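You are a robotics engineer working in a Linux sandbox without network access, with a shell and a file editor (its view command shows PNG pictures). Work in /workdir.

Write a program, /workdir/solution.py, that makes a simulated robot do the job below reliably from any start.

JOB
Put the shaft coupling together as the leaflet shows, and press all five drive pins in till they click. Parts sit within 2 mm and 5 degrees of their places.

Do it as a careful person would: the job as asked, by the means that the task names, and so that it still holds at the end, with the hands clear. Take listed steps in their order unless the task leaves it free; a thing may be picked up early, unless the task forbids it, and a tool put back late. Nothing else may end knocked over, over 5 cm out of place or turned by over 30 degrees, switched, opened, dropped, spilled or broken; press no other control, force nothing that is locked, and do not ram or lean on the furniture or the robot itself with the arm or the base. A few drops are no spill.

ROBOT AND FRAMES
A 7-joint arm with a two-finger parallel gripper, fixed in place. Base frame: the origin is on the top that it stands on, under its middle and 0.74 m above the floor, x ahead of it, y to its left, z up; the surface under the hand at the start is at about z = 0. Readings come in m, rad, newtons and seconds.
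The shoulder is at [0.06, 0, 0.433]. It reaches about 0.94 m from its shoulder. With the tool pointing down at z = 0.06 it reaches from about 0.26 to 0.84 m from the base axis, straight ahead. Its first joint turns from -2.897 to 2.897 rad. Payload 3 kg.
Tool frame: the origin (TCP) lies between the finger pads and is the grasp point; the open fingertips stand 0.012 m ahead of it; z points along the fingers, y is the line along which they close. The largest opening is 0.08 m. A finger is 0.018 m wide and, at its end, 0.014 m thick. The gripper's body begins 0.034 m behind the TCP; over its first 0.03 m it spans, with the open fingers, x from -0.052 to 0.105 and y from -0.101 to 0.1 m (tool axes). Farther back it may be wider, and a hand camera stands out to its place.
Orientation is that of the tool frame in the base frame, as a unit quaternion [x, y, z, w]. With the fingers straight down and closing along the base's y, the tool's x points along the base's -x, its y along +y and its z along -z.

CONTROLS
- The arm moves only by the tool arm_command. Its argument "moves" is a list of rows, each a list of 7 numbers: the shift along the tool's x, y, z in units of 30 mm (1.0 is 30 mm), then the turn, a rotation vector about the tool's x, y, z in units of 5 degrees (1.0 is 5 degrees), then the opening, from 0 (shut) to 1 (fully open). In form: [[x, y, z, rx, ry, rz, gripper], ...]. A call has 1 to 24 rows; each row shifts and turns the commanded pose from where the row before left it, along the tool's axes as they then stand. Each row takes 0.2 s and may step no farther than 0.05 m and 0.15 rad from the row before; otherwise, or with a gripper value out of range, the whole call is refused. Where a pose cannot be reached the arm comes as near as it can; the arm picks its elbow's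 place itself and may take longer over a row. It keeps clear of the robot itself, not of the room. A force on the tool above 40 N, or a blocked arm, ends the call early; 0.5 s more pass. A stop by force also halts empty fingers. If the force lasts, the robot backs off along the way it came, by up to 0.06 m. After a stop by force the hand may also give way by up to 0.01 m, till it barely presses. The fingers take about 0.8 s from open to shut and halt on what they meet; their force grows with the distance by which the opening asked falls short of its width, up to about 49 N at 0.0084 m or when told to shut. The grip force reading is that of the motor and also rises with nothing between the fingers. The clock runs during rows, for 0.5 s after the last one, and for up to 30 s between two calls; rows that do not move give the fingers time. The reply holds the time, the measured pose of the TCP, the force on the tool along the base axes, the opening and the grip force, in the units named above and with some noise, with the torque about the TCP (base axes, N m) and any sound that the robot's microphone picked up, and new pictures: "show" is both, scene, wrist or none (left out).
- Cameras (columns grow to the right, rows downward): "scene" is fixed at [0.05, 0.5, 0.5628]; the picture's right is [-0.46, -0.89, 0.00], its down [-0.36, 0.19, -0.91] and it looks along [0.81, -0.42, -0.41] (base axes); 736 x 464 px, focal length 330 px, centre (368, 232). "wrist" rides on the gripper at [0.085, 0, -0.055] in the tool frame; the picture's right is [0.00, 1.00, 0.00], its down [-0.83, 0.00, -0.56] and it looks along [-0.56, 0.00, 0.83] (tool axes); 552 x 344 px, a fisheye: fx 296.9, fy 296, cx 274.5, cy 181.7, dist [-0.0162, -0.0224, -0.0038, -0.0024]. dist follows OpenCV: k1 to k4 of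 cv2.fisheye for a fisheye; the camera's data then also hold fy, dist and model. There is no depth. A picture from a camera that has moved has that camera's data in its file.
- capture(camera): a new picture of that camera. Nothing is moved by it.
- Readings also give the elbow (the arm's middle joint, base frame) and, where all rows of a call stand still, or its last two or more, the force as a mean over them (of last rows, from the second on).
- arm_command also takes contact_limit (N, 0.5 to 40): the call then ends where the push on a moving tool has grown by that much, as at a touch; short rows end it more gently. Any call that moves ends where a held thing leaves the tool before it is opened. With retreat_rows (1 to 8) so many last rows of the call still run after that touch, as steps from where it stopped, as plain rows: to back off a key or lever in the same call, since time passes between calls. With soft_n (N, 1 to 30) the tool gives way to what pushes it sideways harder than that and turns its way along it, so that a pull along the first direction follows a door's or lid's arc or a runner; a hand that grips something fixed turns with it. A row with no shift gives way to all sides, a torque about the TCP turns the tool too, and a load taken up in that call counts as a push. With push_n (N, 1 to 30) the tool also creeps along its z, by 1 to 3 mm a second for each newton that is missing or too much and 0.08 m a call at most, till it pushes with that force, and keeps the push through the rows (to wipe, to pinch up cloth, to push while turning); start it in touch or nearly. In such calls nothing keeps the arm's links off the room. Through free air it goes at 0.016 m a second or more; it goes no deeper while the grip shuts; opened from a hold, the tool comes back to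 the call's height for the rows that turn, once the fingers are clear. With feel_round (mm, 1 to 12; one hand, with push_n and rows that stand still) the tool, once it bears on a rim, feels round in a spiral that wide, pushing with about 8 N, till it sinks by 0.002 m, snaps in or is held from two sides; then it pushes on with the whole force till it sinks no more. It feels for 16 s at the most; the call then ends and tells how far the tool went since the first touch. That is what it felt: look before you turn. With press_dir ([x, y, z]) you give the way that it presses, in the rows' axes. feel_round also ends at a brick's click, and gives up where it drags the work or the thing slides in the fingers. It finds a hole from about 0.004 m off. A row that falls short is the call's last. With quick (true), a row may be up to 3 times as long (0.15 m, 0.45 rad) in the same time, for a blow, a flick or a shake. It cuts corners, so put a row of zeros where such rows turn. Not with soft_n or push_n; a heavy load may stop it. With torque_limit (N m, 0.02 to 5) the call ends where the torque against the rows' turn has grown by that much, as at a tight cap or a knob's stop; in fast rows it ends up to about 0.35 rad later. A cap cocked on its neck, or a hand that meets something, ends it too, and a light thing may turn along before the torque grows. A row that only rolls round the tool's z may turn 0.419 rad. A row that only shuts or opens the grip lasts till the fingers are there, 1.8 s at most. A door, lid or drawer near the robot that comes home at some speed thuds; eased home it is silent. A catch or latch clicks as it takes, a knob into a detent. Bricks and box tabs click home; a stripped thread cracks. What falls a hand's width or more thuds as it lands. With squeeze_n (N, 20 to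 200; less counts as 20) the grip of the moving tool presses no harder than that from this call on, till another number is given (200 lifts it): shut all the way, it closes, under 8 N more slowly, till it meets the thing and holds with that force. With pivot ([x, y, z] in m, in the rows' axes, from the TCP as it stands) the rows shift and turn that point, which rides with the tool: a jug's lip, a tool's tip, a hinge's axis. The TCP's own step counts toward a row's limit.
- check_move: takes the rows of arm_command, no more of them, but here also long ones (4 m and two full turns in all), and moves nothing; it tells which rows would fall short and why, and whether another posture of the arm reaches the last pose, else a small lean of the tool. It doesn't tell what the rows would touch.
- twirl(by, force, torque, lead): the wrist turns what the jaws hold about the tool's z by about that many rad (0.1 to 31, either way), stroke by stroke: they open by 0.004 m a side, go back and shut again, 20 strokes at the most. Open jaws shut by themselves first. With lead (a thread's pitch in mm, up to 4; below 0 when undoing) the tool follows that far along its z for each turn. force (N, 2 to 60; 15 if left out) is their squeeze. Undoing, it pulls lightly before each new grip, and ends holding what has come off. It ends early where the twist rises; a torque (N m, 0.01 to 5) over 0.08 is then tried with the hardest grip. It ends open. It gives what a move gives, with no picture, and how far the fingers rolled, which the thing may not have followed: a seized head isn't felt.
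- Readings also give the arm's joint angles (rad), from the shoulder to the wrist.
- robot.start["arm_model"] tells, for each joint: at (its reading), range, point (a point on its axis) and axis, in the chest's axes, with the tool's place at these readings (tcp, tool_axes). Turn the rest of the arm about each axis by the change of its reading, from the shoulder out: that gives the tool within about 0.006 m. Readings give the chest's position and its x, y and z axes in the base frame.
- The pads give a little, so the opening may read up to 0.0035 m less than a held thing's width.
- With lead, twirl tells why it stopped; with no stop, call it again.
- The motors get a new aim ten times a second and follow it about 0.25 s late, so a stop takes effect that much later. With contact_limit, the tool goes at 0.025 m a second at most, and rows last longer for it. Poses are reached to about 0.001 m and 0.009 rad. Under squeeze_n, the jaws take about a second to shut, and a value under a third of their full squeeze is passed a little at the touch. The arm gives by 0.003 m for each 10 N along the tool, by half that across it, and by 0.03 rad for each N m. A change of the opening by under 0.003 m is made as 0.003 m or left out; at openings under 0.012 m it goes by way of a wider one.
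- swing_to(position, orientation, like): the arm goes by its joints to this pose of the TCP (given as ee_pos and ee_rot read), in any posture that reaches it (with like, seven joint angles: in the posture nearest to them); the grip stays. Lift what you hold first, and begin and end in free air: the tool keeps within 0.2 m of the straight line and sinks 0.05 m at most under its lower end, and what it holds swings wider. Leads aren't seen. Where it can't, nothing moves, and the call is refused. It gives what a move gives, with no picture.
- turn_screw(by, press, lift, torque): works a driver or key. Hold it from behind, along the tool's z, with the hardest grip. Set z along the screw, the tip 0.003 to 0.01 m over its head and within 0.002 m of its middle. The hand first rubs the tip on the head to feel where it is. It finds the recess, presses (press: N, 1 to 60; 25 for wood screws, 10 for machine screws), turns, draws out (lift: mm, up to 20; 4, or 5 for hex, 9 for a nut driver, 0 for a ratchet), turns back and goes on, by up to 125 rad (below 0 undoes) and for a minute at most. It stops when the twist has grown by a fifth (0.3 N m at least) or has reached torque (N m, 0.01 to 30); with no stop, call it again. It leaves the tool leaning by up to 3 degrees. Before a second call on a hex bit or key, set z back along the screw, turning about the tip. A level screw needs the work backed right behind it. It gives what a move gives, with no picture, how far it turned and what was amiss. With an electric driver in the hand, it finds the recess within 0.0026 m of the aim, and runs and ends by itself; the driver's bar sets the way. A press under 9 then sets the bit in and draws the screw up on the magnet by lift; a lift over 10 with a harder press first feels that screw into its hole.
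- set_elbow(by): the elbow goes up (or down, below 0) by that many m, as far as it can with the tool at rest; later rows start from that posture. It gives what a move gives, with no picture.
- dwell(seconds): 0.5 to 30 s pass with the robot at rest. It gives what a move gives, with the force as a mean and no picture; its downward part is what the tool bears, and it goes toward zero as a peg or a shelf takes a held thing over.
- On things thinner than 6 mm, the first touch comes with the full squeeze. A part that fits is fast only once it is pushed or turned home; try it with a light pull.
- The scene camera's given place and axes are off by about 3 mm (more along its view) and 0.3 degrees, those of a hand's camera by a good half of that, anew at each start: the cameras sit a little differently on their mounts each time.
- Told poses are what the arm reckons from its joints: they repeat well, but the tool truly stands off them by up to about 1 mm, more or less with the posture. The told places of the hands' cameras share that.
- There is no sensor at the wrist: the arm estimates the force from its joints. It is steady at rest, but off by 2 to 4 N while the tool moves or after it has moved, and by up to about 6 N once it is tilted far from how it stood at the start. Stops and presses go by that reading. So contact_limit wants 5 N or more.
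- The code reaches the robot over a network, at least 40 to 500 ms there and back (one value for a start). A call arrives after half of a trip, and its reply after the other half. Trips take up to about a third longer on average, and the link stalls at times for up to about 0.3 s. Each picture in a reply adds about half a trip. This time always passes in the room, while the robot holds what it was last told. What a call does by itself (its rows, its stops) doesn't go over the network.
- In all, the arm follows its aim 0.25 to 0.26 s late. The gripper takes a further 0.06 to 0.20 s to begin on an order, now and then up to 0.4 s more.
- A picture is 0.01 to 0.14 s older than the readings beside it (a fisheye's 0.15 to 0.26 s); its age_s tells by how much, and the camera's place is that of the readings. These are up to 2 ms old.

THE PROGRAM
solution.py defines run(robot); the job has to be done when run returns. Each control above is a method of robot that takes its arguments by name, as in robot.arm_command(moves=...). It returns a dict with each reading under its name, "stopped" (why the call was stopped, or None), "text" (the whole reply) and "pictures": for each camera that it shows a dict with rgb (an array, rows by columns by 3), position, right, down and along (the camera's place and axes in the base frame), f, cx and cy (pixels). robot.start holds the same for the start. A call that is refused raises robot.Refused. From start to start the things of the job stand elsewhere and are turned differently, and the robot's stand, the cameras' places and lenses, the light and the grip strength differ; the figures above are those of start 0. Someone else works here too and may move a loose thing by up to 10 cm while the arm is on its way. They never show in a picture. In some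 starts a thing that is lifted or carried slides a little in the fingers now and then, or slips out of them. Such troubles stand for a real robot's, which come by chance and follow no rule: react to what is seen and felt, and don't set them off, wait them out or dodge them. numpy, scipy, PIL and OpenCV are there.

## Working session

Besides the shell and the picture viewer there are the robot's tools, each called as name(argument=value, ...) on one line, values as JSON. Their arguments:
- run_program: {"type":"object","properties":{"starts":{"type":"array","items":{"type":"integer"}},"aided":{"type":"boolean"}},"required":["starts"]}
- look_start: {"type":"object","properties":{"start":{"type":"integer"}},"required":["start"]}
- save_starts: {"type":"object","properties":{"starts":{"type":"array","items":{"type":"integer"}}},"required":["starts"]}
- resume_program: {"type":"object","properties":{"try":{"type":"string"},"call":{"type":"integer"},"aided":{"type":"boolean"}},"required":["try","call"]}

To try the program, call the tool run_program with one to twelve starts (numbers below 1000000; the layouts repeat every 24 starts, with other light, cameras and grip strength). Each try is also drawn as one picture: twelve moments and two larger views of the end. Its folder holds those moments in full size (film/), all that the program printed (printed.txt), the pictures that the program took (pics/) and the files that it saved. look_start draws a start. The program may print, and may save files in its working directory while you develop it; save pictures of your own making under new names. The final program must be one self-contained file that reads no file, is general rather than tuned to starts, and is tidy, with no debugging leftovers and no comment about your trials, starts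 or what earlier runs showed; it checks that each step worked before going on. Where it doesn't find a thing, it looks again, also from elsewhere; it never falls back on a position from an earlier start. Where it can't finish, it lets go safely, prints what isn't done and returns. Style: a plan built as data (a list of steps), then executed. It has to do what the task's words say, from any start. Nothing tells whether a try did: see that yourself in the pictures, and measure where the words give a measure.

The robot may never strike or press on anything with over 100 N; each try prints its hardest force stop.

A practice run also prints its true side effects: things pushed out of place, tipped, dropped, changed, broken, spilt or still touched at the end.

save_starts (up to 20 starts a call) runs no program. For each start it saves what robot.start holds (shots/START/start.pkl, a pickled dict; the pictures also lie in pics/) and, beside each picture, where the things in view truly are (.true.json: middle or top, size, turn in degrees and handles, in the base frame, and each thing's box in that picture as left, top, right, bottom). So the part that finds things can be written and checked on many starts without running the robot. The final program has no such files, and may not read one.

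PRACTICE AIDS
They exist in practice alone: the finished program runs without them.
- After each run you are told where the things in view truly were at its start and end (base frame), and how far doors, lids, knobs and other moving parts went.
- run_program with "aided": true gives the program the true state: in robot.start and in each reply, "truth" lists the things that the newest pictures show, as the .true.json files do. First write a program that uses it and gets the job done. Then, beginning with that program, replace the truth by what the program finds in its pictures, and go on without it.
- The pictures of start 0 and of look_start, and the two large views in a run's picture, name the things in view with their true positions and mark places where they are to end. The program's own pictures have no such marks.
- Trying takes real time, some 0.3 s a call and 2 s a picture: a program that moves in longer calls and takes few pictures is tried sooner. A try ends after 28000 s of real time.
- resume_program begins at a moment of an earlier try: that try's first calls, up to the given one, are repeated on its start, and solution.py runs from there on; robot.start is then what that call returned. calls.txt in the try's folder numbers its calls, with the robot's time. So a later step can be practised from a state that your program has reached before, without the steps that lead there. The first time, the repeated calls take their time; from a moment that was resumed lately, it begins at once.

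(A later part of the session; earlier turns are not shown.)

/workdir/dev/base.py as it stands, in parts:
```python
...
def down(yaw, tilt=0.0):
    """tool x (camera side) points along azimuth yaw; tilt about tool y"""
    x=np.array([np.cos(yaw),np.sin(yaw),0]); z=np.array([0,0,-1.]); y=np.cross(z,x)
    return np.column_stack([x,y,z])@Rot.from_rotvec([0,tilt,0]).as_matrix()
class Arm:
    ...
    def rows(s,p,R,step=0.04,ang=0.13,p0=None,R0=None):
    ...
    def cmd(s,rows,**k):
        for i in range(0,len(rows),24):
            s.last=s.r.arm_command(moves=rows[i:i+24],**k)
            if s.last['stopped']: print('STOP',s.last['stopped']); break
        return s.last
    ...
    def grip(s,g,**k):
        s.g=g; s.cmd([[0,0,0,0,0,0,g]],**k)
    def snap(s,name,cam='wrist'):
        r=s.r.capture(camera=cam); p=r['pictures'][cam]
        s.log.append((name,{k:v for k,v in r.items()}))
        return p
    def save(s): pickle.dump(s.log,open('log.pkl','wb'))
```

```bash
cd /workdir/runs/003_start21; ls . pics film; grep -E "^(go|STOP)" printed.txt; head -c 600 printed.txt; head -5 calls.txt; python -c "
import pickle
from PIL import Image
L=pickle.load(open('log.pkl','rb'))
for k,sel in enumerate([L[:5]+L[5:6],L[9:15]]):
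    W=Image.new('RGB',(828*2,516*3))
    for i,(n,r) in enumerate(sel):
        W.paste(Image.fromarray(r['pictures']['wrist']['rgb']).resize((828,516),Image.LANCZOS),((i%2)*828,(i//2)*516))
    W.save(f'/workdir/pics/e{k}.png')
"
```

```text
.:
calls.txt
film
film.png
log.pkl
pics
printed.txt
solution.py

film:
00_0s.png
01_5s.png
02_17s.png
03_22s.png
04_35s.png
05_41s.png
06_52s.png
07_58s.png
08_70s.png
09_76s.png
10_83s.png
11_83s.png

pics:
000_scene.json
000_scene.png
000_wrist.json
000_wrist.png
003_wrist.json
003_wrist.png
008_wrist.json
008_wrist.png
013_wrist.json
013_wrist.png
018_wrist.json
018_wrist.png
023_wrist.json
023_wrist.png
028_wrist.json
028_wrist.png
033_wrist.json
033_wrist.png
039_wrist.json
039_wrist.png
044_wrist.json
044_wrist.png
049_wrist.json
049_wrist.png
053_wrist.json
053_wrist.png
058_wrist.json
058_wrist.png
063_wrist.json
063_wrist.png
068_wrist.json
068_wrist.png
073_wrist.json
073_wrist.png
075_scene.json
075_scene.png
go [0.59  0.093 0.22 ] err [ 0.552  0.1   -0.1  ] [-0.1146  0.1146  0.    ] F [0.4, -0.7, 1.3] q [0.298, 0.318, -0.12, 2.264, 0.068, 0.565, 0.126]
go [0.59   0.093  0.1003] err [-0.348  0.4    0.38 ] [0.     0.     0.1146] F [0.3, -1.1, -0.1] q [0.257, 0.611, -0.068, 2.204, 0.122, 0.33, 0.086]
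go [0.59  0.093 0.22 ] err [-0.348 -0.4   -0.3  ] [-0.     -0.1146  0.    ] F [0.5, -0.8, -1.1] q [0.291, 0.314, -0.113, 2.269, 0.066, 0.56, 0.126]
go [0.6277 0.093  0.22  ] err [ 0.2766 -0.4     0.3   ] [ 0.2222 -0.2695 -0.0567] F [-1.6, -0.5, 0.7] q [0.211, 0.637, -0.084, 1.663, 0.119, 1.339, 0.073]
go [0.6277 0.093  0.0932] err [-0.7234  0.2    -0.5288] [0.     0.3142 0.    ] F [-0.6, -0.2, 1.1] q [0.199, 0.885, -0.066, 1.599, 0.133, 1.164, 0.061]
go [0.6277 0.093  0.22  ] err [ 0.1766 -0.5     0.    ] [-0.0284 -0.0473 -0.111 ] F [-1.9, 0.3, 0.4] q [0.229, 0.641, -0.106, 1.66, 0.129, 1.342, 0.07]
go [ 0.3156 -0.0813  0.22  ] err [-0.9599  0.9669  0.1   ] [ 0.0704 -0.2449  0.0279] F [-0.8, -1.2, 0.6] q [0.038, -0.112, -0.314, 2.806, -0.138, 0.939, -0.056]
go [ 0.3156 -0.0813  0.0892] err [-0.4599 -0.8331 -0.2288] [-0.2434  0.7171  0.0022] F [-0.7, -1.4, -0.6] q [0.016, 0.405, -0.234, 2.719, 0.049, 0.538, -0.171]
go [ 0.3156 -0.0813  0.22  ] err [-0.8599 -0.6331  0.9   ] [-0.0744 -0.3489 -0.0561] F [-0.9, -0.5, 0.2] q [0.047, -0.115, -0.326, 2.806, -0.147, 0.939, -0.052]
go [0.4539 0.093  0.22  ] err [0.586 0.7   0.4  ] [ 0.2292  0.3438 -0.2292] F [-0.4, -0.3, 0.0] q [0.302, 0.023, -0.068, 2.709, 0.016, 0.415, 0.223]
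go [0.4539 0.093  0.0725] err [ 0.386 -0.9   -0.21 ] [-0.2292 -0.3438  0.3438] F [0.1, 0.3, 1.1] q [0.26, 0.536, -0.01, 2.602, 0.077, -0.002, 0.168]
go [0.4539 0.093  0.22  ] err [ 0.086 -0.6    0.1  ] [ 0.1146 -0.3438 -0.1146] F [0.2, 0.2, 0.0] q [0.316, 0.019, -0.084, 2.717, 0.003, 0.4, 0.229]
go [0.4379 0.093  0.22  ] err [0.0359 0.5    0.8   ] [ 0.0342  0.1669 -0.2266] F [1.3, -0.4, -1.2] q [0.204, 0.009, -0.15, 2.827, -1.045, 0.017, 1.101]
go [0.4379 0.093  0.0737] err [ 0.0359  0.6    -0.3855] [-0.1475 -0.173   0.2094] F [0.3, 0.6, -0.4] q [-0.574, 0.665, 0.574, 2.487, -2.239, 0.382, 2.07]
go [0.4379 0.093  0.22  ] err [-0.0641 -0.8    -1.    ] [0.0791 0.3936 0.2438] F [0.7, 0.2, -1.2] q [-0.766, 0.026, 0.806, 2.817, -1.107, 0.03, 1.134]
go [0.7265 0.048  0.22  ] err [ 0.264 -0.8    0.5  ] [ 0.1146 -0.     -0.2292] F [-1.3, 0.5, 0.8] q [-0.557, 0.789, 0.735, 1.703, -0.648, 0.906, 0.45]
go [0.7265 0.048  0.0522] err [-0.936 -0.5   -0.44 ] [-0.1146  0.1146  0.1146] F [-1.2, 0.4, 0.9] q [-0.414, 1.1, 0.545, 1.566, -0.792, 0.709, 0.508]
go [0.7265 0.048  0.22  ] err [ 0.564 -0.3    0.9  ] [ 0.1146 -0.      0.1146] F [-0.1, 0.5, -1.3] q [-0.557, 0.791, 0.737, 1.702, -0.648, 0.909, 0.445]
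go [ 0.5725 -0.194   0.22  ] err [-1.436  0.6   -0.9  ] [ 0.1146 -0.2292 -0.2292] F [0.8, -0.1, 0.6] q [-1.183, 0.487, 0.803, 2.21, -0.576, 0.66, 0.035]
go [ 0.5725 -0.194   0.0522] err [ 0.464 -0.4   -0.84 ] [0.     0.2292 0.3438] F [0.1, 0.2, 1.9] q [-0.923, 0.869, 0.475, 2.039, -0.909, 0.461, 0.248]
go [ 0.5725 -0.194   0.22  ] err [-1.036  0.2    0.6  ] [-0.     -0.1146 -0.3438] F [0.0, 0.0, 0.0] q [-1.183, 0.483, 0.805, 2.208, -0.572, 0.665, 0.035]
go [0.6015 0.322  0.22  ] err [-0.536  1.5   -0.8  ] [-0.3438  0.1146  0.    ] F [-1.1, -0.5, -0.4] q [-0.18, 0.717, 0.789, 1.868, -0.675, 0.852, 0.956]
go [0.6015 0.322  0.0542] err [0.164 0.2   0.76 ] [ 0.2292 -0.      0.    ] F [-0.1, -0.6, 1.3] q [-0.03, 1.037, 0.578, 1.733, -0.881, 0.649, 1.058]
go [0.6015 0.322  0.22  ] err [-0.436 -1.    -0.7  ] [ 0.3438 -0.1146  0.    ] F [0.0, 0.0, -0.7] q [-0.202, 0.723, 0.806, 1.876, -0.688, 0.843, 0.958]
go [0.6645 0.18   0.22  ] err [1.364 0.4   1.5  ] [-0.1146  0.2292  0.2292] F [-0.9, 0.1, 0.6] q [-0.422, 0.712, 0.782, 1.862, -0.661, 0.852, 0.693]
go [0.6645 0.18   0.0542] err [ 0.464 -0.3   -0.34 ] [-0.1146 -0.3438  0.1146] F [0.1, 0.5, -0.1] q [-0.26, 1.031, 0.56, 1.731, -0.873, 0.642, 0.808]
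go [0.6645 0.18   0.22  ] err [-0.236  0.1    0.1  ] [-0.3438  0.      0.    ] F [-0.1, 0.0, 0.4] q [-0.417, 0.707, 0.775, 1.869, -0.661, 0.845, 0.7]
go [0.9146 0.1366 0.2885] err [-25.8246   3.5956  -8.0568] [1.0838 1.9924 4.7721] F [-0.5, 0.2, -1.1] q [0.12, 1.312, 0.419, 0.426, -0.693, 1.295, 1.084]
go [0.9146 0.1366 0.2885] err [-25.8246   3.4956  -7.8568] [0.9927 1.8657 4.2583] F [-0.5, 0.4, -1.1] q [0.12, 1.307, 0.415, 0.433, -0.691, 1.292, 1.094]
go [0.9146 0.1366 0.2885] err [-25.3246   3.9956  -6.9568] [1.0511 1.717  4.2842] F [-0.4, 0.3, -0.8] q [0.119, 1.299, 0.407, 0.447, -0.681, 1.285, 1.096]
go [0.8778 0.1761 0.22  ] err [-0.0967  0.2025  0.9   ] [-0.0686 -0.0122 -0.0456] F [0.5, 0.1, 0.1] q [0.154, 1.288, 0.339, 0.616, -0.695, 1.155, 1.302]
go [0.8778 0.1761 0.1685] err [-1.3967 -0.2975 -0.9568] [ 0.1201 -0.0943  0.0945] F [1.1, 1.1, 0.0] q [0.195, 1.438, 0.279, 0.463, -0.642, 1.131, 1.274]
go [0.8778 0.1761 0.22  ] err [ 0.8033  0.2025 -0.1   ] [0.0031 0.2028 0.042 ] F [-0.3, 1.4, -2.4] q [0.199, 1.299, 0.218, 0.579, -0.567, 1.152, 1.265]
go [0.8195 0.0479 0.2885] err [0.1514 1.5554 0.3432] [-0.0419  0.0992  0.05  ] F [0.1, 0.8, -0.6] q [-0.063, 0.731, 0.227, 1.433, -0.579, 0.853, 1.267]
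go [0.8195 0.0479 0.2885] err [ 0.2514 -0.8446  0.2432] [-0.0419  0.0992  0.05  ] F [0.2, 1.4, -0.7] q [-0.065, 0.731, 0.225, 1.435, -0.578, 0.85, 1.264]
go [0.8195 0.0479 0.2885] err [ 0.2514 -0.7446  0.2432] [-0.0419  0.0992  0.05  ] F [0.0, 1.4, -0.8] q [-0.065, 0.731, 0.225, 1.435, -0.578, 0.85, 1.264]
go [0.7827 0.0874 0.22  ] err [-0.1207  0.3623 -1.4   ] [ 0.1068 -0.4575  0.0332] F [0.2, 0.6, -0.5] q [-0.016, 0.744, 0.208, 1.597, -0.679, 0.707, 1.447]
go [0.7827 0.0874 0.1685] err [0.3793 0.0623 1.0432] [ 0.1968 -0.2507  0.0173] F [-0.5, 0.5, -1.2] q [0.01, 0.836, 0.169, 1.564, -0.705, 0.648, 1.482]
go [0.7827 0.0874 0.22  ] err [-0.8207 -0.4377 -0.8   ] [-0.1059  0.5178  0.0345] F [0.7, 0.6, -1.3] q [-0.005, 0.744, 0.197, 1.588, -0.656, 0.723, 1.426]
go [ 0.7245 -0.0407  0.2885] err [-0.1726  0.8152  0.3432] [-0.1666 -0.2376 -0.0747] F [-1.0, 0.3, -1.5] q [-0.241, 0.438, 0.222, 1.925, -0.611, 0.613, 1.244]
go [ 0.7245 -0.0407  0.2885] err [ 0.3274 -0.3848  0.4432] [ 0.0214  0.1948 -0.0615] F [-1.1, 0.3, -1.2] q [-0.246, 0.442, 0.225, 1.92, -0.6, 0.62, 1.232]
go [ 0.7245 -0.0407  0.2885] err [ 0.0274  0.3152 -0.2568] [-0.1666 -0.2376 -0.0747] F [-1.1, 0.0, -0.6] q [-0.239, 0.44, 0.22, 1.925, -0.611, 0.611, 1.244]
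go [ 0.6876 -0.0012  0.22  ] err [-0.3447  0.1221  0.    ] [-0.0236  0.0912 -0.0535] F [-0.3, 0.8, -0.1] q [-0.141, 0.482, 0.152, 2.046, -0.742, 0.483, 1.449]
go [ 0.6876 -0.0012  0.1685] err [0.1553 0.7221 0.2432] [ 0.0799  0.0463 -0.0352] F [-0.1, 0.6, -0.2] q [-0.093, 0.595, 0.089, 2.009, -0.813, 0.41, 1.529]
go [ 0.6876 -0.0012  0.22  ] err [ 0.2553 -1.0779  0.1   ] [ 0.1249  0.1498 -0.0432] F [1.1, 1.4, -0.3] q [-0.161, 0.485, 0.171, 2.042, -0.749, 0.49, 1.449]
[{'name': 'steel coupling half', 'centre': [0.595, 0.093, 0.023], 'size': [0.112, 0.112, 0.046], 'yaw': -55.0, 'tilt': 0, 'foot_top_z': [0.0, 0.046]}, {'name': 'centring plug', 'centre': [0.442, 0.093, 0.02], 'size': [0.042, 0.042, 0.04], 'yaw': 46.0, 'tilt': 0, 'foot_top_z': [0.0, 0.04]}]
go [0.59  0.093 0.22 ] err [ 0.552  0.1   -0.1  ] [-0.1146  0.1146  0.    ] F [0.4, -0.7, 1.3] q [0.298, 0.318, -0.12, 2.264, 0.068, 0.565, 0.126]
go [0.59   0.093  0.1003] err [-0.348  0.4    0.38 ] [0.     0.     0.1146] F [0.3, -1.1, -0.1] q [0.257, 0.611, -0.068, 2.204, 0.122, 0.33, 0.086]
time: 3.4
ee_p1 1.9 s arm_command
2 3.4 s arm_command
3 3.7 s capture
4 5.2 s arm_command
5 6.8 s arm_command
```

View /workdir/pics/e0.png

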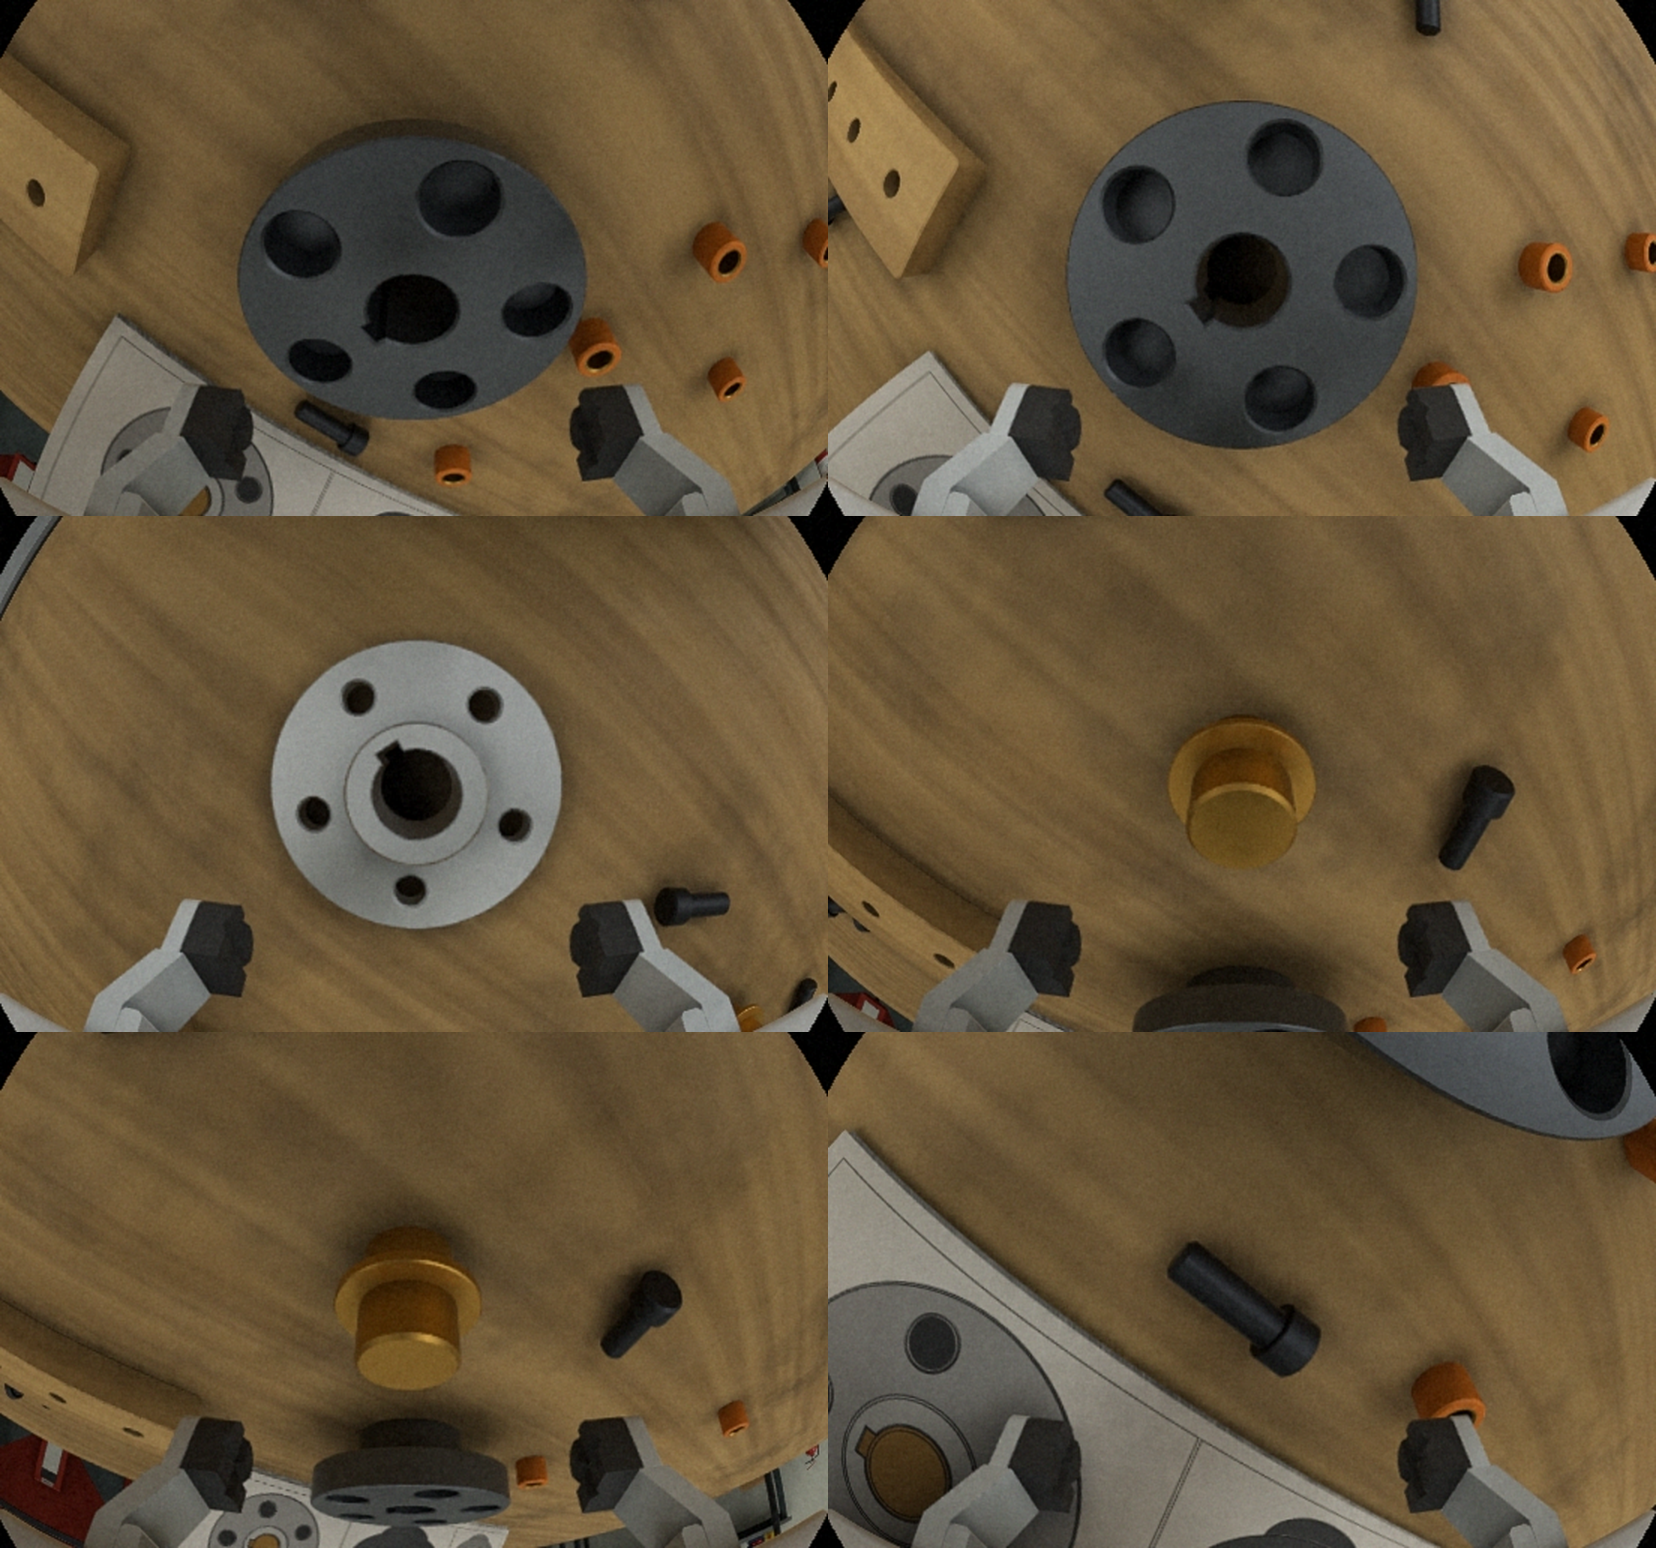

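View /workdir/pics/e1.png

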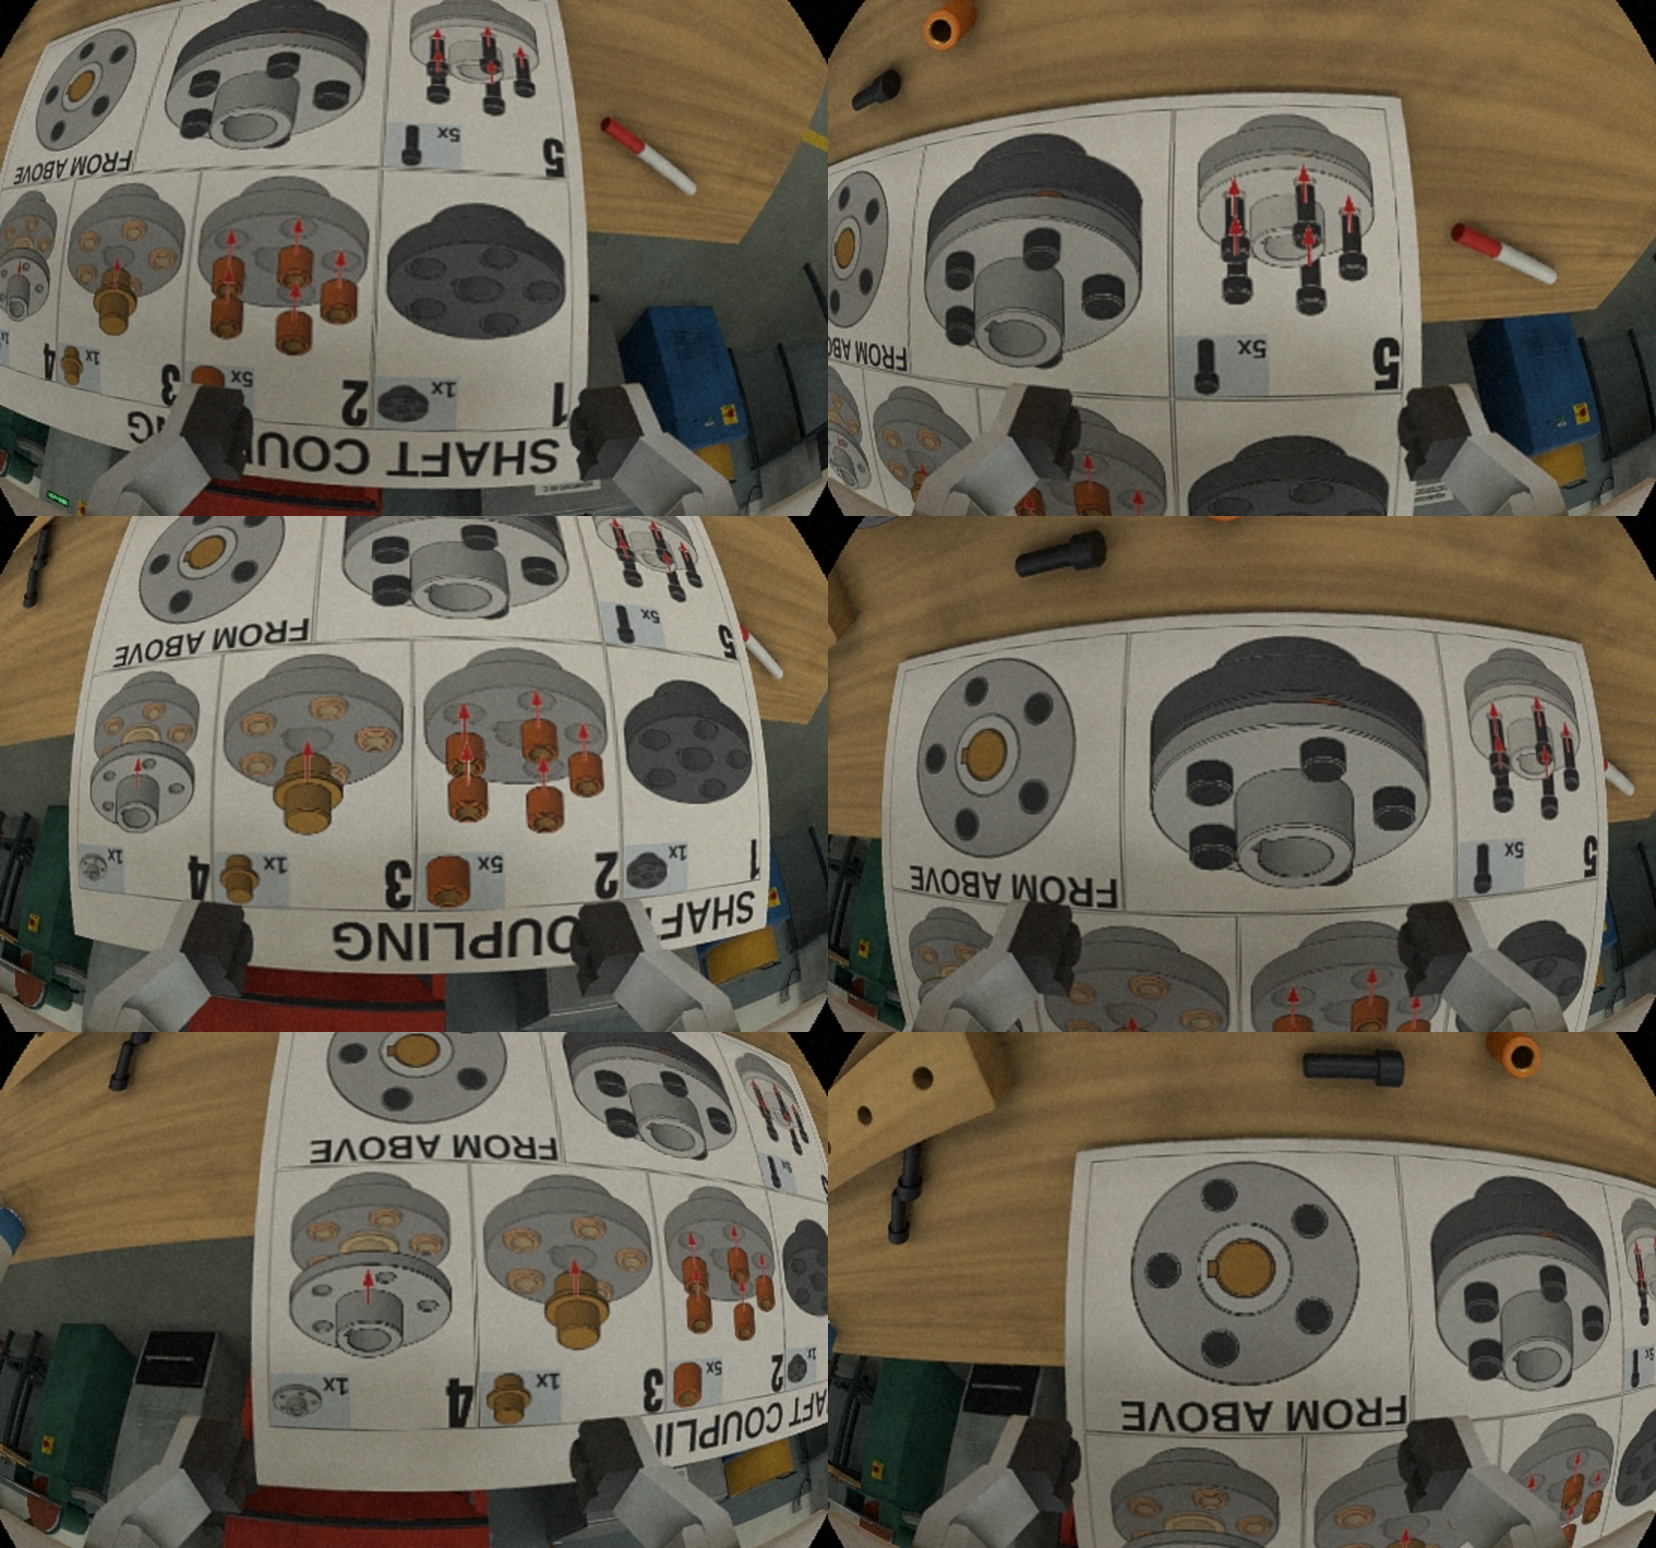

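```bash
cd /workdir; cat > dev/cam.py <<'E'
import numpy as np, cv2
class Cam:
    def __init__(s,p):
        s.rgb=p.get('rgb'); s.pos=np.array(p['position'],float)
        M=np.array([p['right'],p['down'],p['along']],float); u,_,v=np.linalg.svd(M); s.M=u@v
        s.f=np.array([p['f'],p.get('fy',p['f'])]); s.c=np.array([p['cx'],p['cy']]); s.k=p.get('dist'); s.fish=p.get('model')=='fisheye'
    def project(s,P):
        q=(np.asarray(P,float)-s.pos)@s.M.T
        if not s.fish: return q[...,:2]/q[...,2:]*s.f+s.c
        r=np.hypot(q[...,0],q[...,1])+1e-12; t=np.arctan2(r,q[...,2]); t2=t*t; k=s.k
        td=t*(1+t2*(k[0]+t2*(k[1]+t2*(k[2]+t2*k[3]))))
        return q[...,:2]*(td/r)[...,None]*s.f+s.c
    def ray(s,uv):
        d=(np.asarray(uv,float)-s.c)/s.f
        if not s.fish: v=np.concatenate([d,np.ones(d.shape[:-1]+(1,))],-1); v/=np.linalg.norm(v,axis=-1,keepdims=True); return v@s.M
        td=np.linalg.norm(d,axis=-1)+1e-12; t=td.copy(); k=s.k
        for _ in range(12):
            t2=t*t; t=td/(1+t2*(k[0]+t2*(k[1]+t2*(k[2]+t2*k[3]))))
        return np.concatenate([d*(np.sin(t)/td)[...,None],np.cos(t)[...,None]],-1)@s.M
    def hit(s,uv,z):
        d=s.ray(uv); return s.pos+d*((z-s.pos[2])/d[...,2])[...,None]
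    def rect(s,c,z,half,res):
        g=np.arange(-half,half,res); X,Y=np.meshgrid(g,-g)
        uv=s.project(np.stack([X+c[0],Y+c[1],np.full_like(X,z)],-1)).astype(np.float32)
        return cv2.remap(s.rgb,uv[...,0],uv[...,1],cv2.INTER_CUBIC)
E
cat > /tmp/m.py <<'E'
import sys; sys.path.insert(0,'dev')
from cam import *
import pickle
L=pickle.load(open('runs/003_start21/log.pkl','rb'))
C=[Cam(r['pictures']['wrist']) for n,r in L[:-1]]
def circ(c,z,r,im,cam,S,col,off):
    t=np.linspace(0,2*np.pi,48); uv=cam.project(np.stack([c[0]+r*np.cos(t),c[1]+r*np.sin(t),z+0*t],-1))
    for p in uv: cv2.circle(im,tuple(np.round(((p-off+.5)*S-.5)).astype(int)),1,col,-1)
def view(cam,c,w,S,circles):
    uv=cam.project(c); off=np.round(uv-w).astype(int)
    im=cv2.resize(cv2.copyMakeBorder(cam.rgb,200,200,200,200,0)[off[1]+200:off[1]+200+2*w,off[0]+200:off[0]+200+2*w],None,fx=S,fy=S,interpolation=cv2.INTER_CUBIC)
    im=(255*(im/255.)**0.6).astype(np.uint8)
    for a in circles: circ(a[0],a[1],a[2],im,cam,S,(255,0,0) if len(a)<4 else a[3],off)
    return cv2.resize(im,(600,600))
st=np.array([.595,.093,.046]); al=np.array([.283,-.078,.012]); pl=np.array([.442,.093,.02])
H=lambda c,y,R:[c[:2]+R*np.array([np.cos(a),np.sin(a)]) for a in np.radians(y+72*np.arange(5))]
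G=(0,255,0)
s=[(st,.046,.056),(st,.046,.015),(st,.026,.056,G)]+[(h,.046,.0115) for h in H(st,-55,.04)]+[(h,.030,.0115,G) for h in H(st,-55,.04)]
a=[(al,.012,.056),(al,.038,.024),(al,.038,.015),(al,.012,.024,G)]+[(h,.012,.0065) for h in H(al,-153,.04)]
p=[(pl,.04,.0145),(pl,.022,.021),(pl,.018,.021,G),(pl,0,.0145,G),(pl,.022,.0145)]
ims=[view(C[0],st,125,3,s),view(C[1],st,125,3,s),view(C[2],al,105,3,a),view(C[3],pl,65,5,p),view(C[4],pl,65,5,p),view(C[4],st-[0,0,.02],75,4,s[:3]+[(st,0,.03),(st,.026,.03)])]
cv2.imwrite('pics/a.png',np.vstack([np.hstack(ims[:3]),np.hstack(ims[3:])])[...,::-1])
E
python /tmp/m.py
```

```text
(no output)
```

View /workdir/pics/a.png

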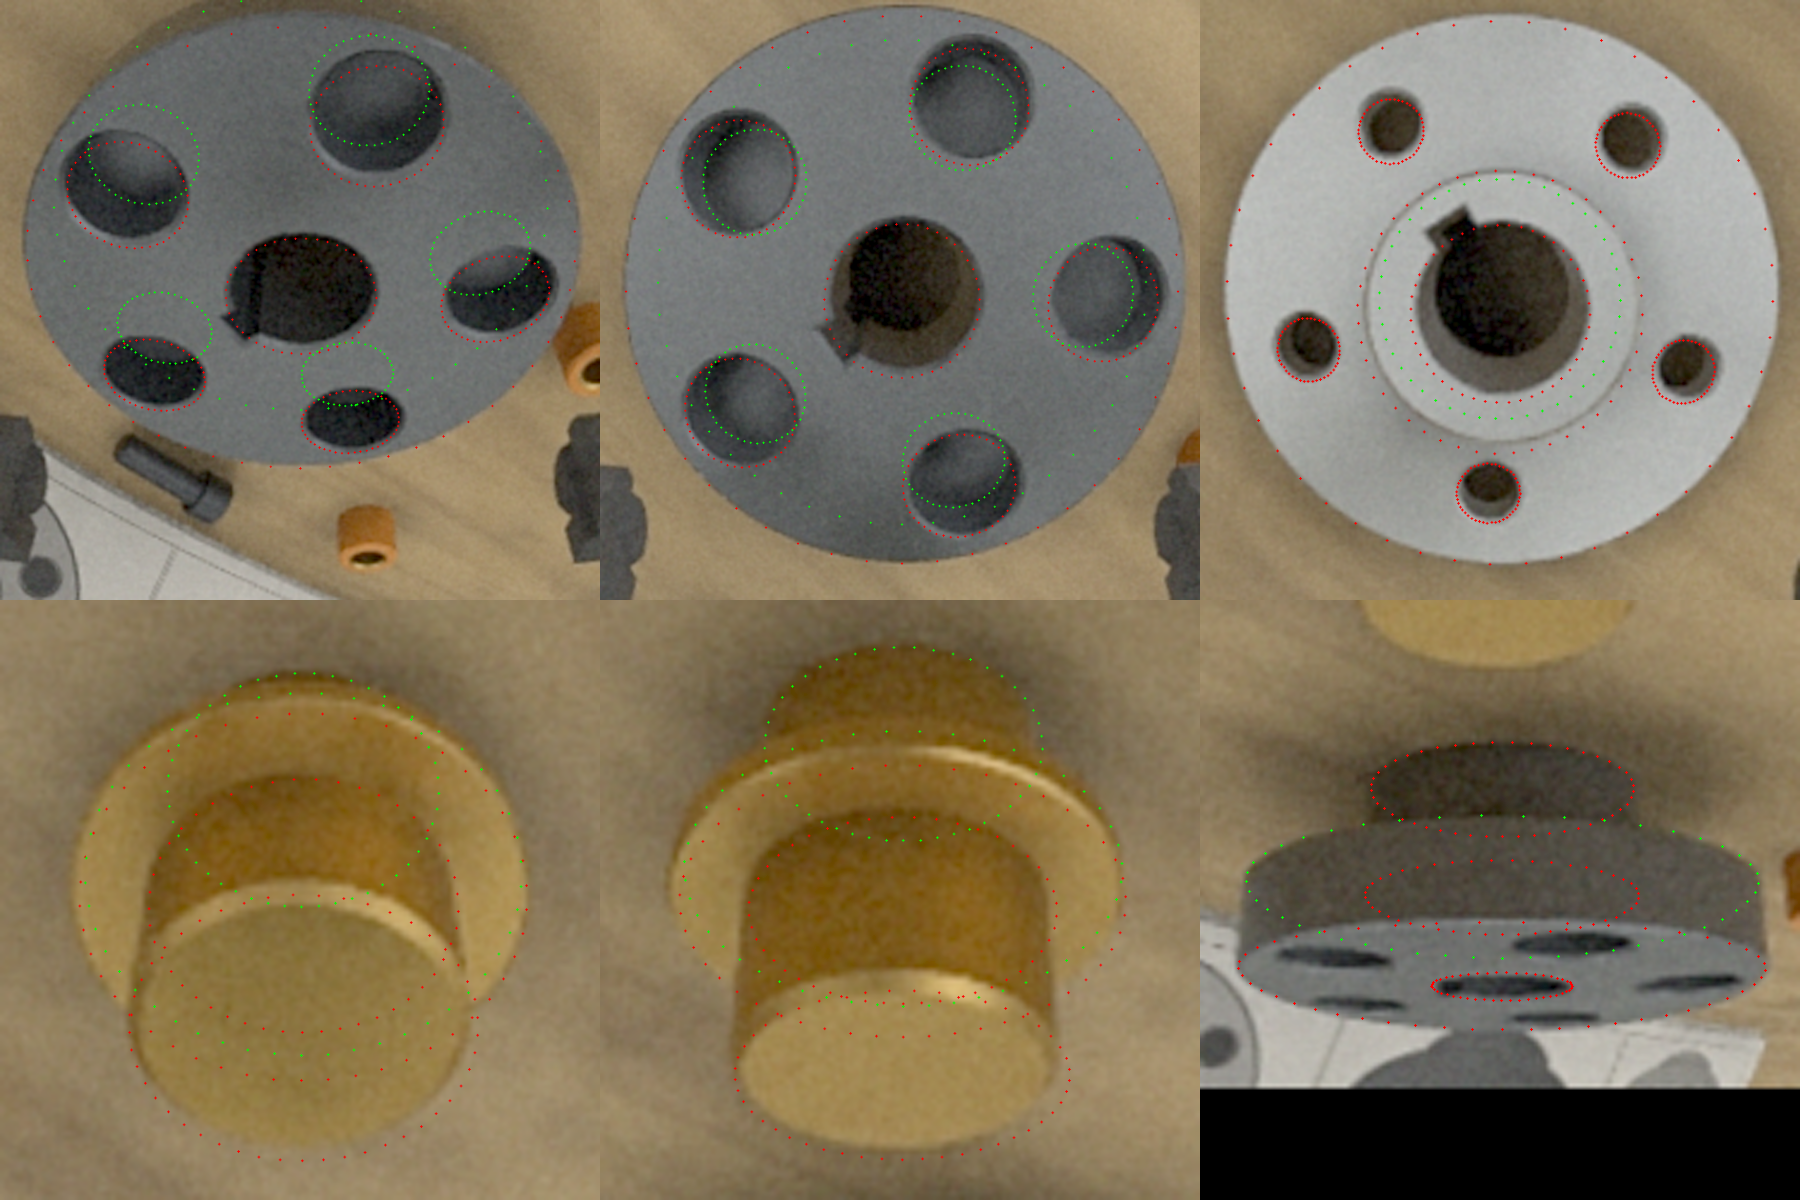

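```bash
cd /workdir
cat > dev/kin.py <<'E'
class Kin:
    def __init__(s,start):
        m=start['arm_model']; A=np.array(start['chest axes']).T; o=np.array(start['chest position'])
        s.q0=np.array(m['at']); s.lim=np.array(m['range']); s.pt=np.array(m['point'])@A.T+o; ax=np.array(m['axis'])@A.T; s.ax=ax/np.linalg.norm(ax,axis=1,keepdims=True)
        s.tcp=A@np.array(m['tcp'])+o; s.R0=A@np.array(m['tool_axes']).T
    def fk(s,q):
        R=np.eye(3); t=np.zeros(3); P=[];Z=[]
        for i in range(7):
            P.append(R@s.pt[i]+t); Z.append(R@s.ax[i])
            E=Rot.from_rotvec(s.ax[i]*(q[i]-s.q0[i])).as_matrix(); t=t+R@(s.pt[i]-E@s.pt[i]); R=R@E
        return R@s.tcp+t,R@s.R0,np.array(P),np.array(Z)
    def ik(s,p,R,q):
        q=np.array(q,float)
        for it in range(100):
            c,Rc,P,Z=s.fk(q); e=np.r_[p-c,0.3*Rot.from_matrix(R@Rc.T).as_rotvec()]
            if np.linalg.norm(e)<1e-4: return q
            J=np.vstack([np.cross(Z,c-P).T,0.3*Z.T]); d=J.T@np.linalg.solve(J@J.T+1e-3*np.eye(6),e)
            q=np.clip(q+d*min(1,.3/np.abs(d).max()),s.lim[:,0]+.03,s.lim[:,1]-.03)
E
cat dev/base.py dev/kin.py > solution.py; cat >> solution.py <<'E'
def run(robot):
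    a=Arm(robot); K=Kin(robot.start)
    print('fk',K.fk(robot.start['joint angles'])[0],a.p)
    c=np.array([0.33,0.42,0]); az=np.arctan2(c[1],c[0])
    a.grip(0.3)
    for tilt,yaw in [(0,az+np.pi),(30,az+np.pi),(40,az+np.pi),(50,az+np.pi),(60,az+np.pi),(70,az+np.pi),(-15,az+2.2),(-25,az+2.2),(-35,az+2.2),(-45,az+2.2),(-55,az+2.2)]:
        R=down(yaw,np.radians(tilt)); t=np.radians(abs(tilt))
        z0=max(0.012*np.cos(t)+0.009*np.sin(t),(0.052 if tilt>0 else .105)*np.sin(t)-0.034*np.cos(t))
        a.cmd(a.rows(c+[0,0,0.15],R)); a.cmd(a.rows(c+[0,0,z0+0.012],R))
        if tilt in(40,-35,0): a.snap('s','scene')
        r=a.cmd(a.rows(c+[0,0,0.002],R,step=0.003),contact_limit=6)
        print(tilt,'z',a.p[2],'box',round(z0,4),'F',r['ft_force'],'T',r['ft_torque'],r['joint angles'])
        a.cmd(a.rows(c+[0,0,0.15],R))
    print(r['text'])
    R=down(az+np.pi); a.cmd(a.rows(c+[0,0,0.15],R))
    for d in [[0,0,0],[0,0,0],[.5,0,0],[.5,0,0],[.5,0,0],[.5,0,0],[-.5,0,0],[-.5,0,0],[-.5,0,0],[-.5,0,0],[0,.5,0],[0,.5,0],[0,.5,0],[0,-.5,0],[0,-.5,0],[0,-.5,0],[0,2,0],[0,-2,0],[2,0,0],[-2,0,0],[0,0,0]]:
        p0=a.p; a.cmd([[*(a.R.T@np.array(d)/30),0,0,0,a.g]]); p1=a.p; a.last=robot.dwell(seconds=0.6)
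        print(d,(p1-p0)*1000,(a.p-p1)*1000,a.last['time'])
    a.cmd(a.rows(c+[0,0,0.35],R))
    for p,yaw,tilt in [([0.6,0,0.35],np.pi,0),([0.5,0.1,0.35],1.0,0.7),([0.4,0.3,0.35],-1.0,0.7),([0.6,0.1,0.35],2.0,-0.7)]:
        R=down(yaw,tilt); q=None
        for q7 in(-2.5,0,1.5):
            q=K.ik(np.array(p),R,[np.arctan2(p[1],p[0]),.2,0,2,0,.9,q7])
            if q is not None: break
        t0=a.last['time']
        try:
            a.last=robot.swing_to(position=p,orientation=list(Rot.from_matrix(R).as_quat()),like=list(q))
            print(q,a.last['joint angles'],(a.p-p)*1000,a.last['time']-t0)
        except robot.Refused as e: print('refused',e)
    print(a.last['text'])
    print(robot.check_move(moves=[[0,0,30,0,0,0,1]]))
    print(robot.check_move(moves=[[0,0,1,0,0,0,1]]))
    a.save()
E
```

```text
(no output)
```

run_program(starts=[2])

```text
start 2: the program crashed; ended at 159 s after 96 calls; force stops 1, the hardest at 40 N; side effects: none; picture: runs/004_start2/film.png
truly, at the start (base frame, m): steel coupling half middle [0.587, 0.093, 0.023], turned 136.0 degrees; centring plug middle [0.404, -0.007, 0.02], turned -150.0 degrees; alloy coupling half middle [0.219, -0.06, 0.019], turned 131.0 degrees; buffer bush middle [0.701, 0.275, 0.01], turned -171.0 degrees; buffer bush middle [0.491, -0.027, 0.01], turned -52.0 degrees; buffer bush middle [0.442, 0.383, 0.01], turned 53.0 degrees; buffer bush middle [0.437, 0.248, 0.01], turned 75.0 degrees; buffer bush middle [0.493, 0.061, 0.01], turned -180.0 degrees; drive pin middle [0.706, 0.125, 0.008], turned 134.0 degrees; drive pin middle [0.422, 0.093, 0.008], turned 69.0 degrees; drive pin middle [0.385, -0.081, 0.008], turned 139.0 degrees; drive pin middle [0.381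, 0.059, 0.008], turned 48.0 degrees; drive pin middle [0.455, -0.278, 0.008], turned 22.0 degrees
truly, at the end (base frame, m): steel coupling half middle [0.587, 0.093, 0.023], turned 136.0 degrees; centring plug middle [0.404, -0.007, 0.02], turned -150.0 degrees; alloy coupling half middle [0.219, -0.06, 0.019], turned 131.0 degrees; buffer bush middle [0.701, 0.275, 0.01], turned -171.0 degrees; buffer bush middle [0.491, -0.027, 0.01], turned -52.0 degrees; buffer bush middle [0.442, 0.383, 0.01], turned 53.0 degrees; buffer bush middle [0.437, 0.248, 0.01], turned 75.0 degrees; buffer bush middle [0.493, 0.061, 0.01], turned -180.0 degrees; drive pin middle [0.706, 0.125, 0.008], turned 134.0 degrees; drive pin middle [0.422, 0.093, 0.008], turned 69.0 degrees; drive pin middle [0.385, -0.081, 0.008], turned 139.0 degrees; drive pin middle [0.381, 0.059, 0.008], turned 48.0 degrees; drive pin middle [0.455, -0.278, 0.008], turned 22.0 degrees
6, 0.0791]
ee_rot: [0.016, 0.905, -0.006, 0.425]
ft_force: [0.0, -0.2, 1.1]
ft_torque: [-0.16, -0.02, 0.14]
opening: 0.0242
gripper_force: 0.0
joint angles: [2.288, 1.21, -0.946, 2.382, -0.312, -0.016, 2.073]
elbow: [-0.0951, 0.2798, 0.5001]
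out of reach, approached as far as the arm can: row 10 (row 10: the arm would meet the robot's body; short by 0.003 m and 0.0 rad)
joints allow a turn about the tool's z of: [0.0, -6.283]
chest position: [-0.0, 0.0001, 0.433]
chest axes: [[1.0, 0.0, 0.0], [0.0, 1.0, 0.0], [0.0, 0.0, 1.0]]
stops so far: 1, the hardest at 40 N
[0, 0, 0] [-0.1  0.  -0.2] [0. 0. 0.] 93.8
[0, 0, 0] [0. 0. 0.] [0. 0. 0.] 96.2
[0.5, 0, 0] [0. 0. 0.] [0. 0. 0.] 98.6
[0.5, 0, 0] [ 0.8 -0.6  0. ] [-0.1  0.1  0. ] 101.1
[0.5, 0, 0] [ 0.9  0.9 -0.1] [-0.1 -0.1  0. ] 103.5
[0.5, 0, 0] [ 0.6 -0.7 -0.1] [-0.1  0.   0. ] 106.0
[-0.5, 0, 0] [-0.7  0.7  0.1] [0. 0. 0.] 108.4
[-0.5, 0, 0] [-0.8 -1.  -0.1] [0.1 0.1 0. ] 110.8
[-0.5, 0, 0] [0. 0. 0.] [0. 0. 0.] 113.2
[-0.5, 0, 0] [-0.7  0.8  0.1] [0. 0. 0.] 115.7
[0, 0.5, 0] [0. 0. 0.] [0. 0. 0.] 118.1
[0, 0.5, 0] [0. 0. 0.] [ 0.  -0.1  0. ] 120.7
[0, 0.5, 0] [ 0.   1.4 -0.1] [0. 0. 0.] 123.1
[0, -0.5, 0] [0. 0. 0.] [0. 0. 0.] 125.5
[0, -0.5, 0] [ 0.  -1.4 -0.1] [0.  0.1 0. ] 128.0
[0, -0.5, 0] [0. 0. 0.] [0. 0. 0.] 130.4
[0, 2, 0] [-0.2  1.4  0.1] [-0.1 -0.1  0. ] 132.9
[0, -2, 0] [ 0.5 -1.1  0.7] [ 0.   0.  -0.1] 135.3
[2, 0, 0] [ 1.9 -0.5  0.4] [-0.2  0.  -0.1] 137.8
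[-2, 0, 0] [-2.2 -0.7 -0.2] [0.2 0.1 0. ] 140.2
[0, 0, 0] [0.  0.  0.1] [0. 0. 0.] 142.6
[ 0.161   0.0748 -0.1629  2.1993  0.016   0.8685 -0.0117] [-0.005, 0.073, 0.009, 2.199, -0.002, 0.867, 0.003] [ 0.   1.  -0.2] 2.9000000000000057
[ 1.3298 -0.8387 -1.4391  2.7498 -0.7612  0.2752 -3.6177] [1.339, -0.864, -1.452, 2.742, -0.806, 0.295, -3.583] [ 0.4  0.  -0.2] 6.699999999999989
[ 0.8752 -0.0133  0.0792  2.3374 -0.6896  1.2155 -0.8062] [0.955, -0.014, 0.0, 2.339, -0.689, 1.211, -0.805] [-0.1  0.1 -0.4] 4.699999999999989
Traceback (most recent call last):
  File "solution.py", line 84, in run
    a.last=robot.swing_to(position=p,orientation=list(Rot.from_matrix(R).as_quat()),like=list(q))
                                                                                         ~~~~^^^
TypeError: 'NoneType' object is not iterable
```

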